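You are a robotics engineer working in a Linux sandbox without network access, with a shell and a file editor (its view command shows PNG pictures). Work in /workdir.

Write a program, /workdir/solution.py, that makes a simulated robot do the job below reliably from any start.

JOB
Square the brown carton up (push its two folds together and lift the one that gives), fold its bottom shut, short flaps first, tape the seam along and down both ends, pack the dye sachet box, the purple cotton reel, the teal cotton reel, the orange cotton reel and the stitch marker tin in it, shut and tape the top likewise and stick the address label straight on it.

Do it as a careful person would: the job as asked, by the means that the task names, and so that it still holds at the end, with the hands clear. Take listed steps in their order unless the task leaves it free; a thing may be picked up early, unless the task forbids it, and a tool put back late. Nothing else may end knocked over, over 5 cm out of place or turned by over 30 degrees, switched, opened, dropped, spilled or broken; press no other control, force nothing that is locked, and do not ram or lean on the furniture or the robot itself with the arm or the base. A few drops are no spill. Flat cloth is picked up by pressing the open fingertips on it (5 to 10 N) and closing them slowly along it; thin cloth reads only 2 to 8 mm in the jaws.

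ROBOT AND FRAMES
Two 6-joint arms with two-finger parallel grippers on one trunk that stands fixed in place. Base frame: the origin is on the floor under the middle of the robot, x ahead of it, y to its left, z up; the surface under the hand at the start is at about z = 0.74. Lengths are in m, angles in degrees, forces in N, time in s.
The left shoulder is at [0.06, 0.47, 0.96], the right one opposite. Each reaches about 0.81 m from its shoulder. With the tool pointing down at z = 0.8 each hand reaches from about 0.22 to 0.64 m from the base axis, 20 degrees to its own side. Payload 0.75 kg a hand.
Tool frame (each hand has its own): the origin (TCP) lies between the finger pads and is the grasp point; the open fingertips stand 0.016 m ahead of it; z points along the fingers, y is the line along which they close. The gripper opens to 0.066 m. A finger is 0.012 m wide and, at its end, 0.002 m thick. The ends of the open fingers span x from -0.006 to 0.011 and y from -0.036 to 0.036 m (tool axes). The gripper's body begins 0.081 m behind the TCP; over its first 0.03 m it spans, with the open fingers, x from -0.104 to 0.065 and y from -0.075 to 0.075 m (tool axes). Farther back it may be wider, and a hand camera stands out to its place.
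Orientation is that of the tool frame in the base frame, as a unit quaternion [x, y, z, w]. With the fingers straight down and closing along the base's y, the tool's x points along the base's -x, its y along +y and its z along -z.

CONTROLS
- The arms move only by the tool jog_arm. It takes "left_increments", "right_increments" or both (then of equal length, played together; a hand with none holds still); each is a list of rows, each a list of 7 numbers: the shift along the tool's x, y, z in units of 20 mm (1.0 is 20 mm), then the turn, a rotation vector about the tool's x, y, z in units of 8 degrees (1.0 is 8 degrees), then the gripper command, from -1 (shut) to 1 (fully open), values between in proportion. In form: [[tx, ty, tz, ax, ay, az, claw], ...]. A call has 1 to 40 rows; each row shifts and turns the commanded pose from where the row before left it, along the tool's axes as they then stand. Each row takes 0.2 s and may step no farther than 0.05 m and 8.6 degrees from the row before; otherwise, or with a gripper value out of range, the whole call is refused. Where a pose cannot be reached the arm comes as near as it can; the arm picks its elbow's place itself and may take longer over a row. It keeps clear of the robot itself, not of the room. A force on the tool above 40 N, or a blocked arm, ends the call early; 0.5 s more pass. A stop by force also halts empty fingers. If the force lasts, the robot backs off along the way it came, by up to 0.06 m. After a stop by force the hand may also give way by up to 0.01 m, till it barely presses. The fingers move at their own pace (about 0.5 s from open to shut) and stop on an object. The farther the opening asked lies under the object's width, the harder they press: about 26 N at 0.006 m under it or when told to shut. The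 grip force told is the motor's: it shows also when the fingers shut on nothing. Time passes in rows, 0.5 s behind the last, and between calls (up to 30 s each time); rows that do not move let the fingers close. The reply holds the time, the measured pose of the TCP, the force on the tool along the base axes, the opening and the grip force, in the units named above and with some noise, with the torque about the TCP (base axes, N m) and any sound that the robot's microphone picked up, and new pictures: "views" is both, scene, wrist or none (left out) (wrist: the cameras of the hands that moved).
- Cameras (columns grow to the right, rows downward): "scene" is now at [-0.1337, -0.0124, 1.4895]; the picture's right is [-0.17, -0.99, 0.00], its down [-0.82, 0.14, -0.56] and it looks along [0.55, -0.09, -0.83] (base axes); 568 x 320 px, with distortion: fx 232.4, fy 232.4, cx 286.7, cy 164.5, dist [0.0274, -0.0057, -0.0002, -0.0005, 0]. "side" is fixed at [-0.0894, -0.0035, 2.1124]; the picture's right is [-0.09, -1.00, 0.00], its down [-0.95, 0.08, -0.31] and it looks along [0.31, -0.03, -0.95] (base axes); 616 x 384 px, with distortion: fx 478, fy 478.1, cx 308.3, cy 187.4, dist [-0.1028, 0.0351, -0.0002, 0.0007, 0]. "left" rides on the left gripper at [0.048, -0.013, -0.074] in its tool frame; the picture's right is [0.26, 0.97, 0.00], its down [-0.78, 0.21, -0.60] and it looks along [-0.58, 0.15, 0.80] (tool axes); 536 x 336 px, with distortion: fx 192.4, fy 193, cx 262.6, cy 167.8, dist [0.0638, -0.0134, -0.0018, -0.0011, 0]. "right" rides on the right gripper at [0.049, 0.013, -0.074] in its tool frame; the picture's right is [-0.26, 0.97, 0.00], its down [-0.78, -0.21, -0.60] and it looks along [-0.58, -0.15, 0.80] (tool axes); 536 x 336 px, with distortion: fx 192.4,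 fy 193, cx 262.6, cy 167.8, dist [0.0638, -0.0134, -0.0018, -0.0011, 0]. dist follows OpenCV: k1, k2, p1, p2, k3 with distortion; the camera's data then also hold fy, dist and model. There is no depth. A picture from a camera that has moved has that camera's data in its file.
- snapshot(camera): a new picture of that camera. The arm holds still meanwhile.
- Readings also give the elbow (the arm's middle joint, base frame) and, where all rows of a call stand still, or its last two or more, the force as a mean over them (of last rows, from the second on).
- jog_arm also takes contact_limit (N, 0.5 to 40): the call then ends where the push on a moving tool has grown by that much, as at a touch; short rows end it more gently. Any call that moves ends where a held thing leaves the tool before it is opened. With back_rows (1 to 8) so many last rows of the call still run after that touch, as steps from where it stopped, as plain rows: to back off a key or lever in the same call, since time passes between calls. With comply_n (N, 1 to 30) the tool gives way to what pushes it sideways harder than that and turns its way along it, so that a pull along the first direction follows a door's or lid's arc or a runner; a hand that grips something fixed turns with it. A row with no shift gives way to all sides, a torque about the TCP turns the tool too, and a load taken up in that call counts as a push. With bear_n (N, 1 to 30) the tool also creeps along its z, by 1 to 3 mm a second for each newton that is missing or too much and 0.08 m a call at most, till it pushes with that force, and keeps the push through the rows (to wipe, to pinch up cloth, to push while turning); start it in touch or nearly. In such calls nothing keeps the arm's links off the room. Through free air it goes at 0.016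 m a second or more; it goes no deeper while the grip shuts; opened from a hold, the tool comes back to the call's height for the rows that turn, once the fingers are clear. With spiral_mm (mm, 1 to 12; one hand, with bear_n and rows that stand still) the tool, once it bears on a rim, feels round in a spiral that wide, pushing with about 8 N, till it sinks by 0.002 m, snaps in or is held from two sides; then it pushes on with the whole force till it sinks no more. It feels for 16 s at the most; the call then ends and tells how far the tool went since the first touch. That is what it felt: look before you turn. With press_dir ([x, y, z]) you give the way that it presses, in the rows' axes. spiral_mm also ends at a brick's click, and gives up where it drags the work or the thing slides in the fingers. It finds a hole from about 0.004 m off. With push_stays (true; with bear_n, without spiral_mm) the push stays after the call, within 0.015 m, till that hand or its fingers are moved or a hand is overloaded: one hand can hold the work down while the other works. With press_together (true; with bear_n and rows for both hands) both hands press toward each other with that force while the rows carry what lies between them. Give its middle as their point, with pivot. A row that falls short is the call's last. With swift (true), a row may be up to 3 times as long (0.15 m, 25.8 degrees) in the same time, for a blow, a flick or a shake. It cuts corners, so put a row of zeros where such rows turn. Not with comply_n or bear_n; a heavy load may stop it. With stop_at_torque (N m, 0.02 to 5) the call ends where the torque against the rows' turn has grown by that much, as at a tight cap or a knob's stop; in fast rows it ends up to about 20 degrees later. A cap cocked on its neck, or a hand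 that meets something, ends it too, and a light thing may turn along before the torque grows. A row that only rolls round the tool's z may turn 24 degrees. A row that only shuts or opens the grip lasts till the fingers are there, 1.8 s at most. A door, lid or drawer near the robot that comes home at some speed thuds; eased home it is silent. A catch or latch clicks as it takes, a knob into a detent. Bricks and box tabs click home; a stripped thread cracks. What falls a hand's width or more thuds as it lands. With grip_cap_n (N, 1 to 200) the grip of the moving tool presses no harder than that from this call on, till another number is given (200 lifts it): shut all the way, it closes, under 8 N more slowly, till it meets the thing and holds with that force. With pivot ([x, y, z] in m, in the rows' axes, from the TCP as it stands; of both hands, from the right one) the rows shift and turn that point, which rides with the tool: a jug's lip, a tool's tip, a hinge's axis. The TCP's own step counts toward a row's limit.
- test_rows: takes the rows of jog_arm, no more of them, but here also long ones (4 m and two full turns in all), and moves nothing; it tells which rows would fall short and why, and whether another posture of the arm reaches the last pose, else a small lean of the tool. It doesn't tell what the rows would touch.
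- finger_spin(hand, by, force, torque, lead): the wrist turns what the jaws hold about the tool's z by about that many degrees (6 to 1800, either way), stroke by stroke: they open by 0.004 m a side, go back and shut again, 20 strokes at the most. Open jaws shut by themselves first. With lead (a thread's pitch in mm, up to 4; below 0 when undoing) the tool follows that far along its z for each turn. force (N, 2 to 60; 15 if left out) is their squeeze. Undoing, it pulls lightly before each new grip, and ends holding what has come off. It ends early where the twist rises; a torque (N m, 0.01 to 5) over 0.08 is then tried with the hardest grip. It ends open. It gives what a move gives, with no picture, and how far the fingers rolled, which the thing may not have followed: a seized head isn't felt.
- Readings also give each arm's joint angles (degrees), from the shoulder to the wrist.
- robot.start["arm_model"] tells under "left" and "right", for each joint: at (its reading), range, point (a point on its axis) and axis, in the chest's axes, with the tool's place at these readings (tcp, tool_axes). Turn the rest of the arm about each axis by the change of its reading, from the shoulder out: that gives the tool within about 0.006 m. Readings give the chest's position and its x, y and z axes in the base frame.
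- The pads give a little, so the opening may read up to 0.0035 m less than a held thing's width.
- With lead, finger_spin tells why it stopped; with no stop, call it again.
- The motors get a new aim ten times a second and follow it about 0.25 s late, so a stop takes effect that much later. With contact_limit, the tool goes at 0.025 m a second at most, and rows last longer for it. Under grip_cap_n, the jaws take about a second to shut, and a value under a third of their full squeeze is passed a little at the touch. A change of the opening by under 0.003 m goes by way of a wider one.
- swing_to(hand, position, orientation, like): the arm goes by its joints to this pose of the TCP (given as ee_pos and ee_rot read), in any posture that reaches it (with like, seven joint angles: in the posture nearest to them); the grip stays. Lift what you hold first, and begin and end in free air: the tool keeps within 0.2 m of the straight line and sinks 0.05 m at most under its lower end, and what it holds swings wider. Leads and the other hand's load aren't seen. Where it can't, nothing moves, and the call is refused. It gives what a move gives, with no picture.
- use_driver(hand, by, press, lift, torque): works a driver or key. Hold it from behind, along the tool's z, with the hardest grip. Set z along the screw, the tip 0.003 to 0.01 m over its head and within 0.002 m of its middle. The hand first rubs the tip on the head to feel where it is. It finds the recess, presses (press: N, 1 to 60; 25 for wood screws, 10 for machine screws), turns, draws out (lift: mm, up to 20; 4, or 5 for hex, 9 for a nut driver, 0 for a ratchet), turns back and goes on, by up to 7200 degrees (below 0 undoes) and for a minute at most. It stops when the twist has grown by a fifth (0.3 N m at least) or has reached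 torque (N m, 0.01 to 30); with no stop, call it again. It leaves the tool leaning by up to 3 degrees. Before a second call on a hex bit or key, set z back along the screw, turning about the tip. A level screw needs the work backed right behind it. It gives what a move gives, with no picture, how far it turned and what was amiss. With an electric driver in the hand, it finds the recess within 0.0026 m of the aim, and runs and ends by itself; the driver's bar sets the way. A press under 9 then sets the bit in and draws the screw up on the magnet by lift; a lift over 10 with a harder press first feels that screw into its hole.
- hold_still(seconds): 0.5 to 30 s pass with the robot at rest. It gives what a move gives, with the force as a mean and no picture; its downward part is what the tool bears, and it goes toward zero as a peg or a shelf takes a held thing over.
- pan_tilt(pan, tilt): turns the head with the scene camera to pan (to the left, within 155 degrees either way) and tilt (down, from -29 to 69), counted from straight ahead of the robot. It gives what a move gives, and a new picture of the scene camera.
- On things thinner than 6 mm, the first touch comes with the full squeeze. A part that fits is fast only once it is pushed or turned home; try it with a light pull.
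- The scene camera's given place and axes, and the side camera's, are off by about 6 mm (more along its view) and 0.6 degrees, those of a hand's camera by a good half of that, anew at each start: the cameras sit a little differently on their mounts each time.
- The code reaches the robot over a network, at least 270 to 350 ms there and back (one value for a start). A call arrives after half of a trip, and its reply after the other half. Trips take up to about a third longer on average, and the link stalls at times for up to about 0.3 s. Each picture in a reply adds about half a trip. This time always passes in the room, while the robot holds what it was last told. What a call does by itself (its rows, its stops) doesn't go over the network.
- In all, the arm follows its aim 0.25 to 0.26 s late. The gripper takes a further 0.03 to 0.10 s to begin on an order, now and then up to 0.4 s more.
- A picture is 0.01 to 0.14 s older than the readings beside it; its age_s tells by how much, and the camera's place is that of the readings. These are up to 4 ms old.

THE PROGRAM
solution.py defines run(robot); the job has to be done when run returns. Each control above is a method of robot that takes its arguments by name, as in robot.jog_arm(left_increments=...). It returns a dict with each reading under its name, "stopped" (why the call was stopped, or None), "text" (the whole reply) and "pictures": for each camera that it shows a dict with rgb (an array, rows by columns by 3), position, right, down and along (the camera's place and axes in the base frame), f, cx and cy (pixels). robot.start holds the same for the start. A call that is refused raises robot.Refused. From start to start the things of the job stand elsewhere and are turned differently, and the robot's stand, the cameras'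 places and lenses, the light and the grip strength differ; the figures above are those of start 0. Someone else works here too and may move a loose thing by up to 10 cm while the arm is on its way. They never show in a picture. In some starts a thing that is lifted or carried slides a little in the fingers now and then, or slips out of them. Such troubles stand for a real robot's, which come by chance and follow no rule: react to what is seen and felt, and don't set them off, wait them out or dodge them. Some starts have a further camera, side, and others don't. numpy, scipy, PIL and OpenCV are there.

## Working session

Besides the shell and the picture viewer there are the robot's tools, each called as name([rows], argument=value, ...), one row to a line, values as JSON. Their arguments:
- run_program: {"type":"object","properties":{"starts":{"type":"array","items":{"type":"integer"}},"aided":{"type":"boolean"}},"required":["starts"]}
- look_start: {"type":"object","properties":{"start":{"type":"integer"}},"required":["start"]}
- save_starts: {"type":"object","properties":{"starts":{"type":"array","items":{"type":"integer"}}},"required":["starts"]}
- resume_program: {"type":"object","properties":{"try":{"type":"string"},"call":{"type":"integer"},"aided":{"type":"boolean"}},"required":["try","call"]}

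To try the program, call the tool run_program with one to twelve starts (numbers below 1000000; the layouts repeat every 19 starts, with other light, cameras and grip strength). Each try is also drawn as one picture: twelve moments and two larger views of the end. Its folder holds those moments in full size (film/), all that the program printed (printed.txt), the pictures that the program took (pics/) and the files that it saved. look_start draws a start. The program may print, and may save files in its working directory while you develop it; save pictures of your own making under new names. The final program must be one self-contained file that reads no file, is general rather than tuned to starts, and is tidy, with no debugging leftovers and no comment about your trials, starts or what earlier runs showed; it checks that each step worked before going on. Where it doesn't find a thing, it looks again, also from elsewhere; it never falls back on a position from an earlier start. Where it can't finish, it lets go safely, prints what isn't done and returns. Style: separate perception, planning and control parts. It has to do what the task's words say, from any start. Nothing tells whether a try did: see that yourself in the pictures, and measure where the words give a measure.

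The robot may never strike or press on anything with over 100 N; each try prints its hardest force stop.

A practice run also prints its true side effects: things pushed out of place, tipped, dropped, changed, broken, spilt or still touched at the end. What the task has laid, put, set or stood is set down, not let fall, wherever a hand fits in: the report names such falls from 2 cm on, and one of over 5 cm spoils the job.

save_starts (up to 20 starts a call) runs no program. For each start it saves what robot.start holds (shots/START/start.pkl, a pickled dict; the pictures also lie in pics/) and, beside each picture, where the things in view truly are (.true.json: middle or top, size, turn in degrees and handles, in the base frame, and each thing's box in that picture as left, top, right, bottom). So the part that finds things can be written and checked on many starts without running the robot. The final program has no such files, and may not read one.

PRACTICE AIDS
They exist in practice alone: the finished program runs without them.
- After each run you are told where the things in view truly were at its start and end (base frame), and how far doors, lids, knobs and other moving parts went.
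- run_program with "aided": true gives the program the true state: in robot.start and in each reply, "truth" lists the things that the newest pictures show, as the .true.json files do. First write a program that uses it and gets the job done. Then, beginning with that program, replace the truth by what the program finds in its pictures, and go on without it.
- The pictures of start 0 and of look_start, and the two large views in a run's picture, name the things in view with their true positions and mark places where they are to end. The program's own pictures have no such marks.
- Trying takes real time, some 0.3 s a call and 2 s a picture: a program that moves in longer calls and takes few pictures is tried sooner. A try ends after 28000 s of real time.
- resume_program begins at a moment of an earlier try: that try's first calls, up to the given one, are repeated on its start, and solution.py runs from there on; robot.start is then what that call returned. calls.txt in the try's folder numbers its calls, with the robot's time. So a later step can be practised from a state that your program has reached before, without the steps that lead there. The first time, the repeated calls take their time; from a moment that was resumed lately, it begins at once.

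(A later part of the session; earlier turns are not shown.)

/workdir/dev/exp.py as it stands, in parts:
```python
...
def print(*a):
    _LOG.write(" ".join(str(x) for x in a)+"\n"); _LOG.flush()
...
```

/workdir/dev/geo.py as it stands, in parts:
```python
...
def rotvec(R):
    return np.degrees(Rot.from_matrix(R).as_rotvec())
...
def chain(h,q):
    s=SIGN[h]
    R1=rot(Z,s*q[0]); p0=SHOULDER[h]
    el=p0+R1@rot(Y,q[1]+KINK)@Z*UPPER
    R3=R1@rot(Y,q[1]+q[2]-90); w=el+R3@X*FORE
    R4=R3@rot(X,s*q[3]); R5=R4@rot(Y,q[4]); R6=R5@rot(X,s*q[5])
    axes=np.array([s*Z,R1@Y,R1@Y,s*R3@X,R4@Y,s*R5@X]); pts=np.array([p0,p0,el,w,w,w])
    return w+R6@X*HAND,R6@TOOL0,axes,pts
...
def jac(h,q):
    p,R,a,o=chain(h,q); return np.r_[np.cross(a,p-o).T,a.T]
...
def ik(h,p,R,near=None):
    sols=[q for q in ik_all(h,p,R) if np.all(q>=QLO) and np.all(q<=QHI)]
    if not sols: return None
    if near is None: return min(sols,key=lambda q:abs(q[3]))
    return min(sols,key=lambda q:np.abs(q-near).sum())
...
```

```bash
cd /workdir && cat > tools/an5.py <<'E'
import sys,glob,pickle,numpy as np
exec(open('/workdir/dev/geo.py').read())
for run in sorted(glob.glob('runs/041*')):
    D=pickle.load(open(run+'/D.pkl','rb'))
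    for h in('left','right'):
        d=[x for x in D if x[0]==h]
        G=np.array([x[1] for x in d]); Q=np.array([x[2] for x in d])
        # joints that the read pose implies
        P=np.array([ik(h,x[3][0],x[3][1],x[2]) for x in d])
        print(run,h,'stops',sum(x[7] is not None for x in d),'pose-vs-joint',np.round((P-Q).mean(0),2),np.round((P-Q).std(0),2))
        E=P-G; dq=np.diff(P,axis=0,prepend=P[:1]); dG=np.diff(G,axis=0,prepend=G[:1])
        feats=[]
        for q in P:
            p,R,a,o=chain(h,q); el,w=o[2],o[3]
            feats.append([[np.cross(c-o[j],-Z)@a[j] if j<=jm else 0 for c,jm in((el,1),(w,3),(p,5))] for j in range(6)])
        feats=np.array(feats)
        for j in range(6):
            m=(np.abs(dq[:,j])>0.4)&(np.arange(len(d))>0)
            s=np.sign(dq[m,j]); A=[np.ones(m.sum()),s]
            if j in(1,2,3,4):
                for k in range(3):
                    if feats[:,j,k].std()>1e-4: A.append(feats[m,j,k])
                A.append(s*np.abs(feats[m,j,2]))
            A=np.array(A).T; c=np.linalg.lstsq(A,E[m,j],rcond=None)[0]
            print('  q%d'%(j+1),m.sum(),np.round(c,2),'rms %.3f'%(E[m,j]-A@c).std())
E
python3 tools/an5.py
```

```text
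runs/041_start15 left stops 0 pose-vs-joint [-0.   -0.1   0.07 -0.01  0.    0.04] [0.05 0.04 0.05 0.06 0.06 0.08]
  q1 46 [ 0.06 -0.21] rms 0.207
  q2 39 [ 2.81  0.28 10.27 -8.63  1.22 -2.77] rms 0.178
  q3 39 [-2.84 -0.12 11.17  0.59 -0.83] rms 0.164
  q4 47 [-0.09 -0.17  1.2   0.22] rms 0.232
  q5 42 [-0.38 -0.22 -0.62  0.49] rms 0.205
  q6 49 [ 0.09 -0.1 ] rms 0.326
runs/041_start15 right stops 0 pose-vs-joint [ 0.01 -0.09  0.06 -0.02  0.02  0.06] [0.04 0.05 0.05 0.06 0.07 0.07]
  q1 46 [ 0.16 -0.13] rms 0.206
  q2 40 [-0.1  -0.19  2.04 -0.03  1.4  -1.37] rms 0.154
  q3 41 [ 0.22 -0.07  1.81 -0.65 -1.42] rms 0.156
  q4 43 [ 0.05 -0.2   2.14 -0.41] rms 0.107
  q5 38 [ 0.13 -0.23  0.87  0.41] rms 0.166
  q6 42 [ 0.05 -0.08] rms 0.240
runs/041_start3 left stops 0 pose-vs-joint [ 0.01 -0.08  0.06 -0.03  0.01  0.07] [0.06 0.05 0.06 0.1  0.06 0.12]
  q1 40 [-0.2  -0.14] rms 0.269
  q2 45 [ -3.47  -0.23 -10.46  12.64   0.8   -0.84] rms 0.196
  q3 37 [  4.12  -0.52 -11.9   -0.47   0.58] rms 0.189
  q4 39 [-0.03 -0.23  2.61  1.04] rms 0.271
  q5 43 [-0.07 -0.13 -0.06 -1.2 ] rms 0.195
  q6 50 [-0.35 -0.12] rms 0.489
runs/041_start3 right stops 0 pose-vs-joint [-0.   -0.1   0.08 -0.01 -0.    0.05] [0.05 0.05 0.04 0.07 0.05 0.08]
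  q1 44 [ 1.52 -0.25] rms 1.078
  q2 36 [ 10.47   0.17  27.83 -29.6    2.42  -2.05] rms 0.229
  q3 39 [ 1.38 -0.05 -6.36  4.07 -1.72] rms 0.525
  q4 46 [ 1.37 -0.1  -2.62 -1.73] rms 0.860
  q5 41 [-1.64 -0.12  2.27 -2.43] rms 0.582
  q6 43 [0.1  0.05] rms 1.309
```

```bash
cd /workdir && cat > tools/an6.py <<'E'
import sys,glob,pickle,numpy as np
exec(open('/workdir/dev/geo.py').read())
for run,h in(('runs/041_start3','right'),('runs/041_start15','left')):
    D=pickle.load(open(run+'/D.pkl','rb'))
    d=[x for x in D if x[0]==h]
    for i,x in enumerate(d):
        if i%5 in(0,4):
            print(i,np.round((x[3][0]-x[4][0])*1000,1),np.round(rotvec(x[3][1]@x[4][1].T),1),np.round(x[2]-x[1],1),np.round(x[1]))
E
python3 tools/an6.py; grep -h TEXT runs/041*/log.txt | sort | uniq -c | head
```

```text
0 [ 1.4  1.  -8.2] [-1.2  1.2  0.1] [-0.4  1.   0.9  0.5 -0.4 -0.4] [ 64.  -7.  94. -30. 124.  33.]
4 [  5.2  11.4 -15.1] [0.6 2.  1.8] [-0.2  1.9  0.5  2.  -2.7 -0.6] [ 63. -12.  97. -34. 128.  35.]
5 [ -0.6  11.  -17.7] [0.  2.3 1. ] [ 1.4  1.9  1.6  0.9 -1.2  0.4] [ 21.  -6.  91.  -5. 101. -42.]
9 [  4.4   9.4 -24.3] [0.2 3.4 0.9] [ 0.5  2.7  1.9  1.3 -1.4 -0.1] [ 19. -12.  89.   0.  97. -44.]
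10 [ -0.9  14.1 -16.1] [1.1 1.8 1.1] [ 1.1  2.4 -0.3  1.9 -1.3 -0.2] [ 31.   3. 109. -32.  79.  69.]
14 [ -3.7  14.1 -21.7] [0.1 3.  1.6] [ 1.5  3.1  0.1  1.6 -0.9 -0.3] [ 31.   4. 105. -28.  80.  72.]
15 [  0.8  16.  -27.2] [0.4 3.3 1.4] [ 2.2  3.8  1.1  0.9 -1.5  0.7] [ 7.  1. 99. -7. 90. 17.]
19 [  1.7  16.8 -28.1] [0.9 3.3 1.6] [ 2.   3.4  1.1  1.2 -1.2  0.4] [  4.  -0.  98. -11.  81.  15.]
20 [ -1.4  11.2 -11.6] [0.6 1.7 1.3] [ 3.9  3.9  0.6  2.7 -2.8 -1.7] [ -1. -35. 156.  58.  61.   5.]
24 [ -3.3  10.4 -14.8] [0.9 2.2 0.8] [ 3.3  3.3  1.6  2.4 -3.  -1.3] [ -4. -37. 153.  53.  64.   9.]
25 [ -1.6  13.8 -18.8] [1.  2.2 0.8] [ 2.   2.5  1.3  1.2 -1.8  0.9] [  6. -14. 119.  -1.  72. -49.]
29 [  1.3  14.  -21.7] [0.4 2.9 1.6] [ 2.1  3.6  0.6  0.9 -1.4  0. ] [  7. -16. 118.   3.  69. -48.]
30 [  2.   14.1 -20.4] [0.5 2.6 1.3] [ 0.5  3.2 -0.1  1.7 -2.   0.6] [ 48. -19. 126. -58.  70. 110.]
34 [  2.   13.  -20.3] [-0.1  2.5  1.3] [ 0.3  3.   0.3  1.3 -2.2  0.9] [ 54. -24. 127. -59.  69. 108.]
35 [ -2.3  10.1 -15.6] [0.1 1.6 1. ] [ 0.3  1.6  0.6  1.4 -1.5 -0.3] [ 56.   5.  78. -13.  89.  58.]
39 [ -3.7  14.2 -12. ] [0.6 1.4 1.8] [ 0.9  2.1 -0.6  1.5 -1.3 -0.8] [ 53.   7.  87. -14.  87.  59.]
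40 [  3.2  15.3 -18.8] [0.6 2.2 1.7] [ 0.8  3.  -0.1  1.8 -2.3  0.2] [ 49. -12. 113. -42.  98.   1.]
44 [  3.8  11.5 -13.4] [0.5 1.8 1.4] [ 0.3  2.3 -0.4  1.4 -1.9 -0.4] [ 51. -10. 112. -45.  94.  -0.]
45 [  4.7  13.  -18.4] [0.7 2.  1.5] [ 1.7  3.5  0.7 -1.1 -1.9  2.8] [ 16. -41. 143. -37.  29.  23.]
49 [  3.3  16.  -16.3] [1.4 1.5 1.4] [ 2.6  3.1  0.6 -1.6 -1.6  4.2] [ 15. -38. 145. -41.  32.  24.]
50 [ -0.9   8.3 -17.1] [0.3 1.8 1. ] [ 1.5  2.3  1.7  1.5 -1.9 -1.5] [ 19. -32. 128.  39.  63. -62.]
54 [ -0.1   9.3 -20.6] [-0.2  2.9  1.9] [ 1.3  2.8  1.7  1.5 -1.1 -1.8] [ 21. -36. 123.  37.  65. -65.]
55 [ -1.8  10.2 -16.9] [0.6 2.2 1.2] [ 0.2  2.   0.9  2.1 -1.9 -0.8] [ 46.  -8. 101. -12.  85.  78.]
59 [ -1.   13.3 -23.7] [-0.4  3.3  1.5] [ 0.8  3.2  0.7  1.8 -1.3 -0.6] [ 39.  -9.  99. -15.  84.  78.]
60 [  1.9  13.1 -12.9] [0.9 1.1 1.2] [ 1.6  3.3 -0.8  1.3 -2.  -0.3] [ 32.  -3. 127.  -8.  90. -23.]
64 [ -2.3  11.5 -16.9] [0.1 2.7 1.3] [ 1.6  3.8 -0.2  1.4 -1.3 -0.2] [ 31.  -4. 123. -14.  88. -25.]
65 [  3.   10.7 -13.6] [0.3 2.2 1.1] [ 3.5  3.3  0.8  0.9 -2.9  0.3] [-17. -21. 135.  41. 100. -79.]
69 [  1.1   9.5 -13.6] [0.7 1.8 1.5] [ 2.8  2.4  1.3  0.4 -2.2 -0.6] [-18. -21. 130.  46. 103. -77.]
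0 [ 1.4  1.8 -9.9] [0.9 1.4 0.2] [-0.1  1.3  0.  -0.7  0.   0.4] [ 11.  -1. 108.  53.  76. -65.]
4 [-3.1 -0.7 -2.6] [ 0.1  0.4 -0.2] [ 0.2  0.   0.6 -0.  -0.1 -0.2] [  8.  10. 105.  49.  74. -67.]
5 [ 1.  -1.3 -4.4] [-0.3  0.7 -0.4] [ 0.1  0.7  0.3  0.4 -0.3 -0.3] [ -1. -29. 115.   1.  83.  51.]
9 [-1.1 -0.1 -2.1] [-0.1  0.2 -0.1] [-0.1  0.1  0.4  0.2 -0.1 -0.2] [  2. -26. 117.  -2.  84.  51.]
10 [-3.1  2.4 -5.7] [0.7 1.  0.2] [ 0.   0.3  0.7 -0.5  0.1  0.3] [ 16. -18. 115.  13.  73.  39.]
14 [-1.7  1.7 -7.8] [0.8 1.  0.1] [ 0.1  0.6  0.8 -0.5 -0.3  0.2] [ 15. -21. 116.  16.  73.  37.]
15 [-0.2  0.  -6.7] [0.8 0.8 0.2] [ 0.3  0.6  0.2 -1.  -0.1  0.8] [ 18. -21. 117.  42.  49. -48.]
19 [ 1.1 -1.4 -4.5] [ 0.5  0.3 -0.1] [ 0.5  0.7  0.  -0.6 -0.5  0.3] [ 16. -25. 121.  37.  54. -45.]
20 [-0.3 -1.2 -4.4] [-0.3  0.8 -0.5] [ 0.2  0.3  0.8  0.3 -0.4 -0.4] [ 10.  -1.  87.  -7. 124.  -7.]
24 [ 3.1  0.1 -7.2] [0.3 1.5 0.2] [-0.3  1.4  0.4  0.2 -0.1 -0.2] [ 14.  -4.  89.  -4. 122.  -7.]
25 [ 1.4 -1.3 -6.4] [ 0.1  1.4 -0.2] [ 0.9  1.   0.3 -0.6 -0.3  0.5] [-24. -18. 106.  24. 102. -44.]
29 [ 2.3 -1.3 -5.6] [-0.6  0.5 -0.2] [ 0.3  0.8  0.5  0.3 -0.6 -0.1] [-27. -16. 104.  16. 104. -36.]
30 [ 2.5  1.1 -3.5] [ 0.2 -0.3  0.1] [-0.2  0.5 -0.3 -0.4 -0.5 -0.2] [ 15.  15. 110.  33. 104.  -8.]
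34 [ 2.1 -0.5 -8.6] [1.  1.2 0.4] [-0.1  1.9 -0.1 -0.2 -0.5  0.4] [ 20.  11. 113.  34. 108.  -5.]
35 [ -2.6   2.5 -14.6] [1.4 1.9 0.1] [-0.1  1.9  0.4  0.1  0.1 -0.1] [ 37.   8. 101.   2.  71.  44.]
39 [ 2.3 -0.4 -3.3] [-0.2  0.2  0.5] [-0.4  0.6 -0.1  0.4 -0.5 -0. ] [ 41.   4. 102.   2.  70.  41.]
40 [  3.3  -0.8 -12.5] [1.3 0.8 0.4] [-0.1  1.2  1.2 -0.5 -0.9 -0.1] [ 42.  -9.  90.  18. 106.  -9.]
44 [-0.5 -0.  -2.3] [ 0.1  0.2 -0.5] [ 0.2  0.2  0.4 -0.  -0.3 -0.5] [ 45. -10.  92.  14.  99. -10.]
45 [ 1.2 -0.6 -7.9] [ 0.5  1.1 -0.5] [ 0.1  1.4 -0.  -0.1  0.1 -0.5] [ 14. -15. 112.  25.  72.  46.]
49 [ 0.2  1.9 -8.2] [0.3 0.8 0.7] [-0.2  0.3  1.1 -0.  -0.8  0.2] [ 18. -19. 110.  22.  73.  48.]
50 [ 2.3 -1.5 -3.9] [-0.3 -0.   0.1] [-0.1  0.8 -0.3  0.1 -0.5  0.3] [ 30.   1. 113. -32.  76.  20.]
54 [ 0.3 -0.9 -9. ] [ 0.9  1.4 -0.3] [ 0.1  1.7 -0.2 -0.1  0.  -0.1] [ 27.   2. 112. -32.  72.  24.]
55 [ -0.3  -0.5 -11.9] [ 0.8  1.3 -0.1] [ 0.5  1.4  0.9 -0.5 -0.7  0.3] [ 15. -10. 107.   7.  82.  -2.]
59 [ 1.6  1.7 -6. ] [ 0.5  0.9 -0.2] [-0.2  1.1 -0.  -0.3 -0.1 -0.3] [ 15.  -6. 107.  13.  83.   4.]
60 [ 1.7  0.6 -6.9] [0.8 0.9 0.4] [-0.6  1.1  0.2  0.2 -0.4 -0.1] [ 58. -35. 136. -32.  51.  38.]
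64 [ -0.4   1.4 -11. ] [1.1 0.9 0.2] [-0.3  0.9  1.1 -0.  -0.7  0.4] [ 60. -35. 134. -36.  52.  40.]
65 [ 0.2 -1.9 -5.3] [ 0.2  0.4 -0.6] [ 0.3  0.2  0.9  0.  -0.7 -0.1] [ 23.   2.  75. -13. 117.  44.]
69 [ 1.6 -1.7 -2.1] [-0.1 -0.1 -0.5] [ 0.2  0.3  0.1  0.  -0.6 -0.2] [ 26.   2.  76. -12. 121.  44.]
      1   TEXT right hand out of reach, approached as far as the arm can: row 3 (row 3: joint 5 at its end (1 is at the shoulder); short by 0.013 m and 2.0 degrees)
```

```bash
cd /workdir && cat > tools/an5.py <<'E'
import sys,glob,pickle,numpy as np
from scipy.optimize import least_squares
exec(open('/workdir/dev/geo.py').read())
S=[]
for run in sorted(glob.glob('runs/041*')):
    D=pickle.load(open(run+'/D.pkl','rb'))
    for h in('left','right'):
        d=[x for x in D if x[0]==h]
        G=np.array([x[1] for x in d]); P=np.array([ik(h,x[3][0],x[3][1],x[2]) if ik(h,x[3][0],x[3][1],x[2]) is not None else x[2] for x in d])
        if run.endswith('3') and h=='right': G,P=G[5:],P[5:]
        dq=np.diff(P,axis=0,prepend=P[:1])
        L=[];Ji=[]
        for q in P:
            p,R,a,o=chain(h,q); el,w=o[2],o[3]
            L.append([[np.cross(c-o[j],-Z)@a[j] if j<=jm else 0 for c,jm in((el,1),(w,2),(w+R[:,2]*0.1,5))] for j in range(6)]); Ji.append(np.linalg.inv(jac(h,q)))
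        S.append((P-G,dq,np.array(L),np.array(Ji),P))
def res(x,show=False):
    m=np.r_[x[:2],1]; a=x[2:8]; f0=x[8:14]; f1=x[14:20]; out=[]; per=[[] for j in range(6)]
    for k,(E,dq,L,Ji,P) in enumerate(S):
        g=L@m; d=x[20+6*k:26+6*k]
        pred=a*g-np.sign(dq)*(f0+f1*np.abs(g))+np.degrees(Ji@d)
        r=(E-pred)*(np.abs(dq)>0.3); out.append(r.ravel())
        for j in range(6): per[j]+=list(r[np.abs(dq[:,j])>0.3,j])
        if show: print(k,'offset',np.round(d[:3]*1000,1),np.round(np.degrees(d[3:]),2),'rms',np.round(np.sqrt((r**2).sum(0)/(np.abs(dq)>0.3).sum(0)),2))
    return np.r_[np.concatenate(out),1e-3*x]
x=least_squares(res,np.r_[1,1,np.ones(6),np.zeros(12+24)],loss='soft_l1',f_scale=0.1).x
res(x,True); print('m',x[:2],'\na',x[2:8],'\nf0',x[8:14],'\nf1',x[14:20])
E
python3 tools/an5.py
```

```text
0 offset [ 1.2 -0.6 -1.3] [-0.03 -0.1   0.06] rms [0.2  0.17 0.18 0.22 0.21 0.3 ]
1 offset [-1.2  0.6  1.2] [ 0.09 -0.08  0.09] rms [0.17 0.17 0.18 0.11 0.18 0.23]
2 offset [0.2 1.1 0.4] [-0.01 -0.   -0.02] rms [0.23 0.26 0.27 0.3  0.19 0.42]
3 offset [  1.6  11.8 -12. ] [0.75 1.21 1.21] rms [0.34 0.45 0.17 0.31 0.41 0.52]
m [1.155  0.0644] 
a [0.     1.6838 1.7967 5.8998 1.1396 0.    ] 
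f0 [0.1598 0.2068 0.1727 0.1686 0.142  0.1179] 
f1 [ 0.      0.9664  0.7133 -0.0105  1.3126 -0.    ]
```

```bash
cd /workdir && cat tools/an1.py tools/an2.py; python3 - <<'E'
import pickle,glob
L=pickle.load(open('runs/038_start15/log.pkl','rb'))
e=L[17]
print(e['pics'].keys(), {k:v for k,v in e['pics']['left'].items() if k!='rgb'})
for t in e['r']['truth'][:6]: print(t)
E
cat shots/15/pics/*left.true.json | head -c 1500
```

```text
exec(open('/workdir/dev/geo.py').read())
import sys
for run in ['004_start0','004_start10']:
    L=pickle.load(open(f'/workdir/runs/{run}/log.pkl','rb'))
    for h in('left','right'):
        E=[];T=[]
        for e in L[2:26]:
            r=e['r']; q=q6(r[h+'_joint angles'])
            qm=ik(h,np.array(r[h+'_ee_pos']),Rot.from_quat(r[h+'_ee_rot']).as_matrix(),q)
            qc=ik(h,*e['cmd'][h],q)
            tau=jac(h,q).T@np.r_[r[h+'_wrist_force'],r[h+'_wrist_torque']]
            E.append(qc-q);T.append(tau)
        E=np.array(E);T=np.array(T)
        print(run,h)
        for j in range(6):
            a=np.polyfit(T[:,j],E[:,j],1); print(j,'deg/Nm %.2f off %.2f res %.2f | e std %.2f max %.2f tau max %.2f'%(a[0],a[1],np.std(E[:,j]-np.polyval(a,T[:,j])),E[:,j].std(),abs(E[:,j]).max(),abs(T[:,j]).max()))
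        if run=='004_start0' and h=='right':
            dq=np.diff([q6(e['r'][h+'_joint angles']) for e in L[1:26]],axis=0)
            for i in range(14): print(np.round(dq[i]),np.round(E[i],2),np.round(T[i],2))
exec(open('/workdir/dev/geo.py').read())
import sys
from scipy.optimize import least_squares
def seq(L,h,d,mode):
    p,R=L[0]['cmd'][h]; p=p+d[:3]/1000; R=Rot.from_rotvec(np.radians(d[3:])).as_matrix()@R
    q=q6(L[0]['r'][h+'_joint angles']); out=[]
    for e in L[1:]:
        rows=e['kw'].get(h+'_increments',[])
        if e['name']=='swing' or e['r']['stopped']: break
        qs=[]
        for r in rows:
            dR=Rot.from_rotvec(np.radians(np.array(r[3:6])*8)).as_matrix()
            p=p+(R if mode==0 else R@dR)@np.array(r[:3])*0.02; R=R@dR
            k=ik(h,p,R,q); q=q if k is None else k; qs.append(q)
        if rows: out.append((np.array(qs),q6(e['r'][h+'_joint angles'])))
    return out
for run in ['004_start0','004_start10']:
    L=pickle.load(open(f'/workdir/runs/{run}/log.pkl','rb'))
    for h in('left','right'):
        q0=q6(L[0]['r'][h+'_joint angles'])
        def res(x):
            S=seq(L,h,x[:6],0); y=q0; r=[]
            for qs,qm in S:
                for c in qs: y=np.clip(y,c-x[6:12],c+x[6:12])
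                r.append(y-qm)
            return np.ravel(r)
        f=least_squares(res,[0]*6+[.3]*6,max_nfev=8); print(run,h,np.round(f.x,2),np.round(f.fun.reshape(-1,6).std(0),2),np.round(f.fun.reshape(-1,6).mean(0),2),rotvec(Rot.from_rotvec(np.radians(f.x[3:6])).as_matrix()@L[0]['cmd'][h][1]@DOWN.T))
dict_keys(['scene', 'left']) {'position': array([0.4234, 0.0869, 0.9437]), 'right': array([ 0.9004, -0.3959, -0.1806]), 'down': array([ 0.1397, -0.1301,  0.9816]), 'along': array([-0.4121, -0.9091, -0.0618]), 'f': 192.4, 'cx': 262.6, 'cy': 167.8, 'fy': 193.0, 'dist': array([ 0.0638, -0.0134, -0.0018, -0.0011,  0.    ]), 'model': 'radial', 'age_s': 0.036}
{'name': 'brown carton', 'centre': [0.314, -0.121, 0.866], 'size': [0.22, 0.101, 0.004], 'yaw': -34.0, 'tilt': 90, 'foot_top_z': [0.816, 0.917]}
{'name': 'dye sachet box', 'centre': [0.448, 0.206, 0.755], 'size': [0.075, 0.04, 0.03], 'yaw': 10.0, 'tilt': 0, 'foot_top_z': [0.74, 0.77]}
{'name': 'brown carton inside', 'top': [0.357, -0.058, 0.911], 'size': [0.208, 0.138], 'yaw': -34.0}
{'name': 'purple cotton reel', 'centre': [0.362, 0.306, 0.761], 'size': [0.049, 0.049, 0.042], 'yaw': -159.0, 'tilt': 0, 'foot_top_z': [0.74, 0.782]}
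{'name': 'teal cotton reel', 'centre': [0.337, 0.23, 0.761], 'size': [0.049, 0.049, 0.042], 'yaw': -80.0, 'tilt': 0, 'foot_top_z': [0.74, 0.782]}
{'name': 'orange cotton reel', 'centre': [0.479, 0.308, 0.761], 'size': [0.049, 0.049, 0.042], 'yaw': -128.0, 'tilt': 0, 'foot_top_z': [0.74, 0.782]}
{"time_s": 0.0, "things": [{"name": "brown carton", "centre": [0.442, -0.045, 0.742], "size": [0.22, 0.101, 0.004], "yaw": -90.0, "tilt": 0, "foot_top_z": [0.74, 0.743], "box": [31, -9, 44, 27]}, {"name": "dye sachet box", "centre": [0.449, 0.183, 0.755], "size": [0.075, 0.04, 0.03], "yaw": 10.0, "tilt": 0, "foot_top_z": [0.74, 0.77], "box": [87, -7, 143, 54]}, {"name": "brown carton inside", "top": [0.397, -0.045, 0.818], "size": [0.208, 0.138], "yaw": -90.0}, {"name": "purple cotton reel", "centre": [0.362, 0.306, 0.761], "size": [0.049, 0.049, 0.042], "yaw": -159.0, "tilt": 0, "foot_top_z": [0.74, 0.782], "box": [195, -4, 221, 3]}, {"name": "teal cotton reel", "centre": [0.337, 0.23, 0.761], "size": [0.049, 0.049, 0.042], "yaw": -80.0, "tilt": 0, "foot_top_z": [0.74, 0.782]}, {"name": "orange cotton reel", "centre": [0.479, 0.308, 0.761], "size": [0.049, 0.049, 0.042], "yaw": -128.0, "tilt": 0, "foot_top_z": [0.74, 0.782], "box": [181, 53, 216, 90]}, {"name": "stitch marker tin", "centre": [0.38, 0.399, 0.753], "size": [0.049, 0.049, 0.026], "yaw": 77.0, "tilt": 0, "foot_top_z": [0.74, 0.766], "box": [250, -3, 283, 39]}, {"name": "address label", "centre": [0.562, 0.23, 0.815], "size": [0.076, 0.114, 0.0], "yaw": -90.0, "tilt": 0, "foot_top_z": [0.814, 0.816], "box": [105, 70, 163, 120]}, {"name": "brown carton left bottom flap", "centre": [0.357, -0.01, 0.748], "handles": [[0.327, -0.034, 0.749]], "moves": "turns", "axis": [0.0, -1.0, 0.03], "pivot": [0.395, -0.01, 0.748]
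```

```bash
cd /workdir && ls runs/038_start15/pics | head -20; ls runs/038_start15/pics | wc -l; ls shots/15/pics; cat shots/15/pics/*left.json | head -c 800; python3 - <<'E'
import pickle
s=pickle.load(open('shots/15/start.pkl','rb'))
print(s.keys()); print(s['arm_model']['left'])
E
```

```text
096_side.json
096_side.png
098_right.json
098_right.png
101_right.json
101_right.png
102_right.json
102_right.png
104_right.json
104_right.png
105_right.json
105_right.png
106_right.json
106_right.png
107_right.json
107_right.png
108_right.json
108_right.png
109_right.json
109_right.png
46
000_left.json
000_left.png
000_left.true.json
000_right.json
000_right.png
000_right.true.json
000_scene.json
000_scene.png
000_scene.true.json
000_side.json
000_side.png
000_side.true.json
{"position": [0.3924, 0.3976, 1.1335], "right": [-0.2558, 0.9667, 0.0069], "down": [0.7842, 0.2034, 0.5862], "along": [0.5654, 0.1554, -0.81], "f": 192.4, "cx": 262.6, "cy": 167.8, "fy": 193.0, "dist": [0.0638, -0.0134, -0.0018, -0.0011, 0], "model": "radial", "age_s": 0.029}dict_keys(['stopped', 'text', 'time_s', 'left_ee_pos', 'left_ee_rot', 'left_wrist_force', 'left_wrist_torque', 'left_opening', 'left_grasp_force', 'left_joint angles', 'left_elbow', 'right_ee_pos', 'right_ee_rot', 'right_wrist_force', 'right_wrist_torque', 'right_opening', 'right_grasp_force', 'right_joint angles', 'right_elbow', 'chest position', 'chest axes', 'head pan, tilt', 'pictures', 'arm_model'])
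{'at': [8.9, 5.51, 0.0, 83.59, -0.04, 91.76, 8.82], 'range': [[-175.0, 175.0], [-104.0, 70.0], [0.0, 0.0], [2.0, 178.0], [-175.0, 175.0], [-105.0, 126.0], [-175.0, 175.0]], 'point': [[0.06, 0.47, -0.0481], [0.06, 0.47, 0.0], [0.06, 0.47, 0.0], [0.147, 0.4564, 0.2929], [0.3446, 0.4255, 0.296], [0.4434, 0.41, 0.2976], [0.4418, 0.4103, 0.1928]], 'axis': [[0.0, 0.0, -1.0], [0.1546, 0.988, 0.0], [0.0, 0.0, 0.0], [0.1546, 0.988, 0.0], [-0.9879, 0.1546, -0.0156], [0.1546, 0.988, 0.0006], [0.0149, -0.003, 0.9999]], 'slides': [False, False, False, False, False, False, False], 'tcp': [0.4405, 0.4106, 0.0979], 'tool_axes': [[-0.9999, 0.0005, 0.0141], [0.0005, 1.0, 0.003], [-0.0141, 0.003, -0.9999]]}
```

```bash
cd /workdir && cat tools/lay.py tools/ortho.py tools/mont.py; python3 - <<'E'
import json,glob
for s in range(19):
    T={}
    for f in glob.glob(f'shots/{s}/pics/*.true.json'):
        for t in json.load(open(f))['things']: T[t['name']]=t
    c=lambda n:(T[n]['centre'][:2],T[n].get('yaw')) if n in T else None
    print(s,'carton',c('brown carton'),'label',c('address label'),'gun',c('red tape gun'),[ (n[:3],T[n]['centre'][:2]) for n in T if any(k in n for k in('reel','tin','dye')) and 'goal' not in n], len(glob.glob(f'shots/{s}/pics/*side.png')))
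E
python3 tools/mont.py view/a.png 4 0.7 $(for s in $(seq 0 18); do echo shots/$s/pics/000_scene.png; done)
```

```text
import json,glob,numpy as np
for s in range(19):
    T={}
    for f in sorted(glob.glob(f'/workdir/shots/{s}/pics/*.true.json')):
        d=json.load(open(f))
        for t in (d if isinstance(d,list) else d.get('things',d)): T[t['name']]=t
    i=T.get('brown carton inside')
    if 'brown carton' in T: c=T['brown carton']; p=np.array(c['centre'][:2]); yaw=c['yaw']
    elif i:
        yaw=i['yaw']; a=np.radians(yaw); p=np.array(i['top'][:2])+0.045*np.array([-np.sin(a),np.cos(a)])
    else: print(s,list(T)); continue
    a=np.radians(yaw); u=np.array([np.cos(a),np.sin(a)]); v=np.array([-u[1],u[0]])
    out=f"{s:2d} side={int(bool(glob.glob(f'/workdir/shots/{s}/pics/*side.png')))} c={p.round(3)} yaw={yaw:.0f} |"
    for n,k in [('dye sachet box','dye'),('purple cotton reel','pu'),('teal cotton reel','te'),('orange cotton reel','or'),('stitch marker tin','tin'),('label feeder','fd')]:
        if n in T:
            q=np.array(T[n]['centre'][:2])-p; out+=f" {k}({q@v*100:.0f},{(-q@u-0.11)*100:.0f})"
    for n in T:
        if 'gun' in n or 'leaf' in n or 'sheet' in n or 'disp' in n:
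            q=np.array(T[n]['centre'][:2])-p; out+=f" {n[:8]}({q@v*100:.0f},{(q@u-0.26)*100:.0f},y{T[n].get('yaw',0):.0f})"
    print(out)
print(set(T))
import pickle,sys,numpy as np,cv2
exec(open('/workdir/dev/geo.py').read())
def ortho(pic,z=0.74,x0=0.0,x1=0.85,y0=-0.9,y1=0.7,s=300):
    xs=np.arange(x1,x0,-1/s); ys=np.arange(y1,y0,-1/s)
    P=np.stack(np.broadcast_arrays(xs[:,None],ys[None,:],z),-1)
    uv=Cam(pic).project(P).astype(np.float32)
    im=cv2.remap(pic['rgb'],uv[...,0],uv[...,1],cv2.INTER_CUBIC)
    for x in np.arange(0.2,x1,0.2): cv2.line(im,(0,int((x1-x)*s)),(im.shape[1],int((x1-x)*s)),(255,255,0),1)
    for y in np.arange(-0.8,y1,0.4): cv2.line(im,(int((y1-y)*s),0),(int((y1-y)*s),im.shape[0]),(255,0,0) if abs(y)<1e-6 else (255,255,0),1)
    return im
if __name__=='__main__':
    ims=[]
    for s in range(19):
        d=pickle.load(open(f'/workdir/shots/{s}/start.pkl','rb')); im=ortho(d['pictures']['side'],s=280); cv2.putText(im,str(s),(3,20),0,0.7,(255,255,255),2); ims.append(im)
    ims.append(ims[0]*0)
    cv2.imwrite('/workdir/view/a.png',np.vstack([np.hstack(ims[i:i+4]) for i in range(0,20,4)])[...,::-1])
import sys
from PIL import Image, ImageDraw
# usage: mont.py dst cols scale files...
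dst=sys.argv[1]; cols=int(sys.argv[2]); s=float(sys.argv[3]); fs=sys.argv[4:]
ims=[Image.open(f).convert('RGB') for f in fs]
w=int(max(i.width for i in ims)*s); h=int(max(i.height for i in ims)*s)
rows=(len(ims)+cols-1)//cols
M=Image.new('RGB',(w*cols,h*rows))
d=ImageDraw.Draw(M)
for k,(i,f) in enumerate(zip(ims,fs)):
    M.paste(i.resize((int(i.width*s),int(i.height*s)),Image.LANCZOS),((k%cols)*w,(k//cols)*h))
    d.text(((k%cols)*w+3,(k//cols)*h+3),f[-34:],fill=(255,255,0))
M.save(dst)
0 carton ([0.423, -0.14], -93.0) label ([0.478, 0.156], -92.0) gun None [('dye', [0.375, 0.277]), ('pur', [0.33, 0.113]), ('tea', [0.291, 0.198]), ('ora', [0.391, 0.032]), ('sti', [0.533, 0.047])] 1
1 carton ([0.309, -0.041], -99.0) label ([0.476, 0.234], -94.0) gun None [('dye', [0.361, 0.315]), ('pur', [0.277, 0.151]), ('tea', [0.248, 0.369]), ('ora', [0.364, 0.137]), ('sti', [0.268, 0.247])] 1
2 carton ([0.374, -0.109], -90.0) label ([0.462, 0.18], -90.0) gun None [('dye', [0.275, 0.239]), ('pur', [0.298, 0.109]), ('tea', [0.398, 0.306]), ('ora', [0.381, 0.105]), ('sti', [0.467, 0.058])] 1
3 carton ([0.342, -0.245], -90.0) label ([0.462, 0.03], -90.0) gun None [('dye', [0.337, 0.106]), ('pur', [0.311, 0.19]), ('tea', [0.237, 0.03]), ('ora', [0.364, -0.047]), ('sti', [0.432, -0.097])] 1
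4 carton None label ([0.497, 0.077], -97.0) gun None [('dye', [0.397, 0.239]), ('pur', [0.323, -0.002]), ('tea', [0.276, 0.072]), ('ora', [0.405, 0.013]), ('sti', [0.485, 0.241])] 1
5 carton None label ([0.45, 0.11], -65.0) gun None [('dye', [0.286, 0.185]), ('pur', [0.216, -0.069]), ('tea', [0.415, -0.072]), ('ora', [0.32, -0.032]), ('sti', [0.341, 0.087])] 1
6 carton None label ([0.47, 0.099], -81.0) gun None [('dye', [0.313, 0.285]), ('pur', [0.429, 0.284]), ('tea', [0.257, 0.033]), ('ora', [0.341, 0.02]), ('sti', [0.298, 0.162])] 1
7 carton ([0.384, -0.147], -87.0) label ([0.528, 0.201], -90.0) gun None [('dye', [0.479, 0.086]), ('pur', [0.435, 0.207]), ('tea', [0.33, 0.345]), ('ora', [0.286, 0.041]), ('sti', [0.408, 0.306])] 1
8 carton ([0.33, -0.031], -82.0) label ([0.579, 0.136], -98.0) gun None [('dye', [0.327, 0.301]), ('pur', [0.389, 0.135]), ('tea', [0.306, 0.188]), ('ora', [0.511, 0.022]), ('sti', [0.431, 0.209])] 1
9 carton None label ([0.462, 0.23], -90.0) gun None [('dye', [0.258, 0.37]), ('pur', [0.348, 0.229]), ('tea', [0.403, 0.117]), ('ora', [0.293, 0.116]), ('sti', [0.363, 0.39])] 1
10 carton ([0.392, -0.195], -90.0) label ([0.512, 0.08], -90.0) gun None [('dye', [0.415, 0.146]), ('pur', [0.404, 0.007]), ('tea', [0.302, 0.127]), ('ora', [0.474, 0.215]), ('sti', [0.329, 0.013])] 1
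11 carton ([0.362, -0.177], -84.0) label ([0.485, 0.098], -108.0) gun None [('dye', [0.53, 0.242]), ('pur', [0.271, 0.013]), ('tea', [0.408, 0.294]), ('ora', [0.369, 0.082]), ('sti', [0.37, 0.16])] 1
12 carton ([0.35, -0.147], -78.0) label ([0.484, 0.084], -96.0) gun None [('dye', [0.258, 0.274]), ('pur', [0.383, 0.226]), ('tea', [0.248, 0.042]), ('ora', [0.39, 0.015]), ('sti', [0.363, 0.102])] 1
13 carton ([0.336, -0.261], -90.0) label ([0.476, -0.028], -83.0) gun None [('dye', [0.304, 0.121]), ('pur', [0.333, -0.08]), ('tea', [0.295, 0.229]), ('ora', [0.408, 0.098]), ('sti', [0.255, -0.018])] 1
14 carton ([0.345, -0.122], -87.0) label ([0.525, 0.182], -105.0) gun None [('dye', [0.406, 0.216]), ('pur', [0.274, 0.055]), ('tea', [0.297, 0.171]), ('ora', [0.378, 0.115]), ('sti', [0.439, 0.308])] 1
15 carton ([0.442, -0.045], -90.0) label ([0.562, 0.23], -90.0) gun None [('dye', [0.449, 0.183]), ('pur', [0.362, 0.306]), ('tea', [0.337, 0.23]), ('ora', [0.479, 0.308]), ('sti', [0.38, 0.399])] 1
16 carton ([0.343, -0.254], -86.0) label ([0.525, -0.014], -74.0) gun None [('dye', [0.274, 0.121]), ('pur', [0.356, -0.051]), ('tea', [0.42, 0.211]), ('ora', [0.364, 0.099]), ('sti', [0.263, -0.082])] 1
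17 carton ([0.375, -0.176], -87.0) label ([0.588, 0.122], -110.0) gun None [('dye', [0.454, 0.089]), ('pur', [0.359, 0.183]), ('tea', [0.449, 0.201]), ('ora', [0.566, 0.244]), ('sti', [0.347, 0.038])] 1
18 carton ([0.314, -0.103], -99.0) label ([0.526, 0.14], -89.0) gun None [('dye', [0.238, 0.268]), ('pur', [0.237, 0.088]), ('tea', [0.388, 0.237]), ('ora', [0.377, 0.098]), ('sti', [0.265, 0.168])] 1
```

View /workdir/view/a.png

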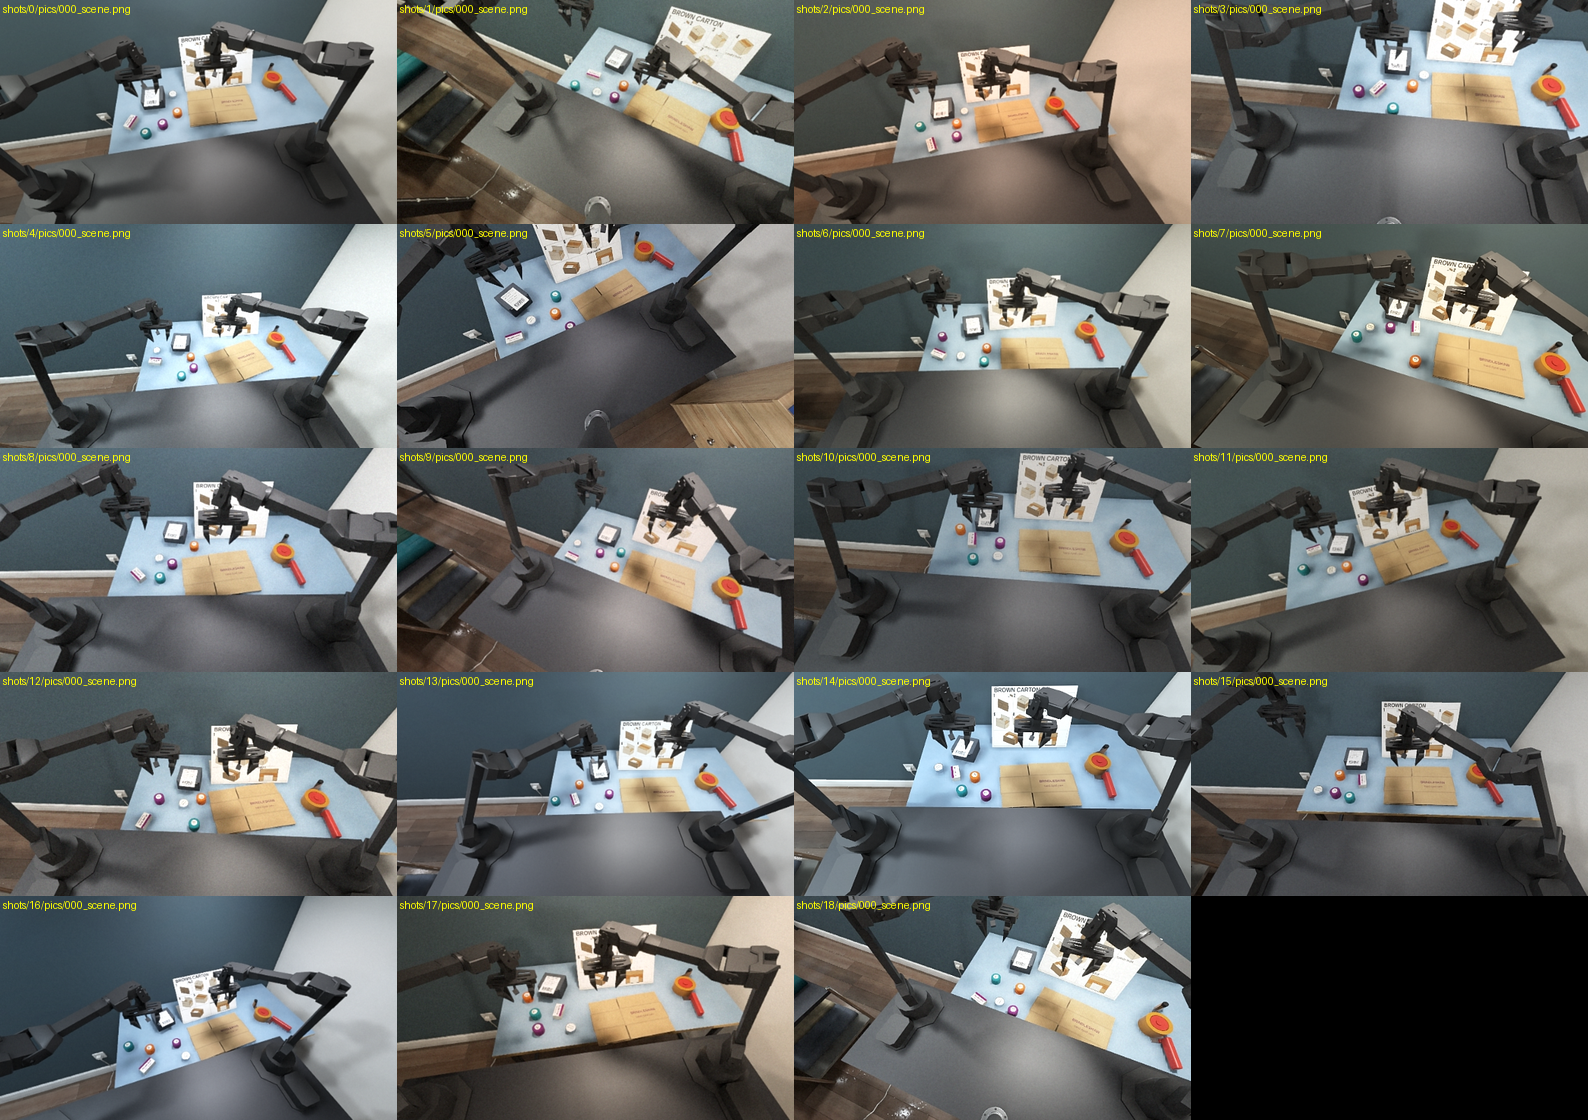

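```bash
cd /workdir && python3 tools/ortho.py
```

```text
(no output)
```

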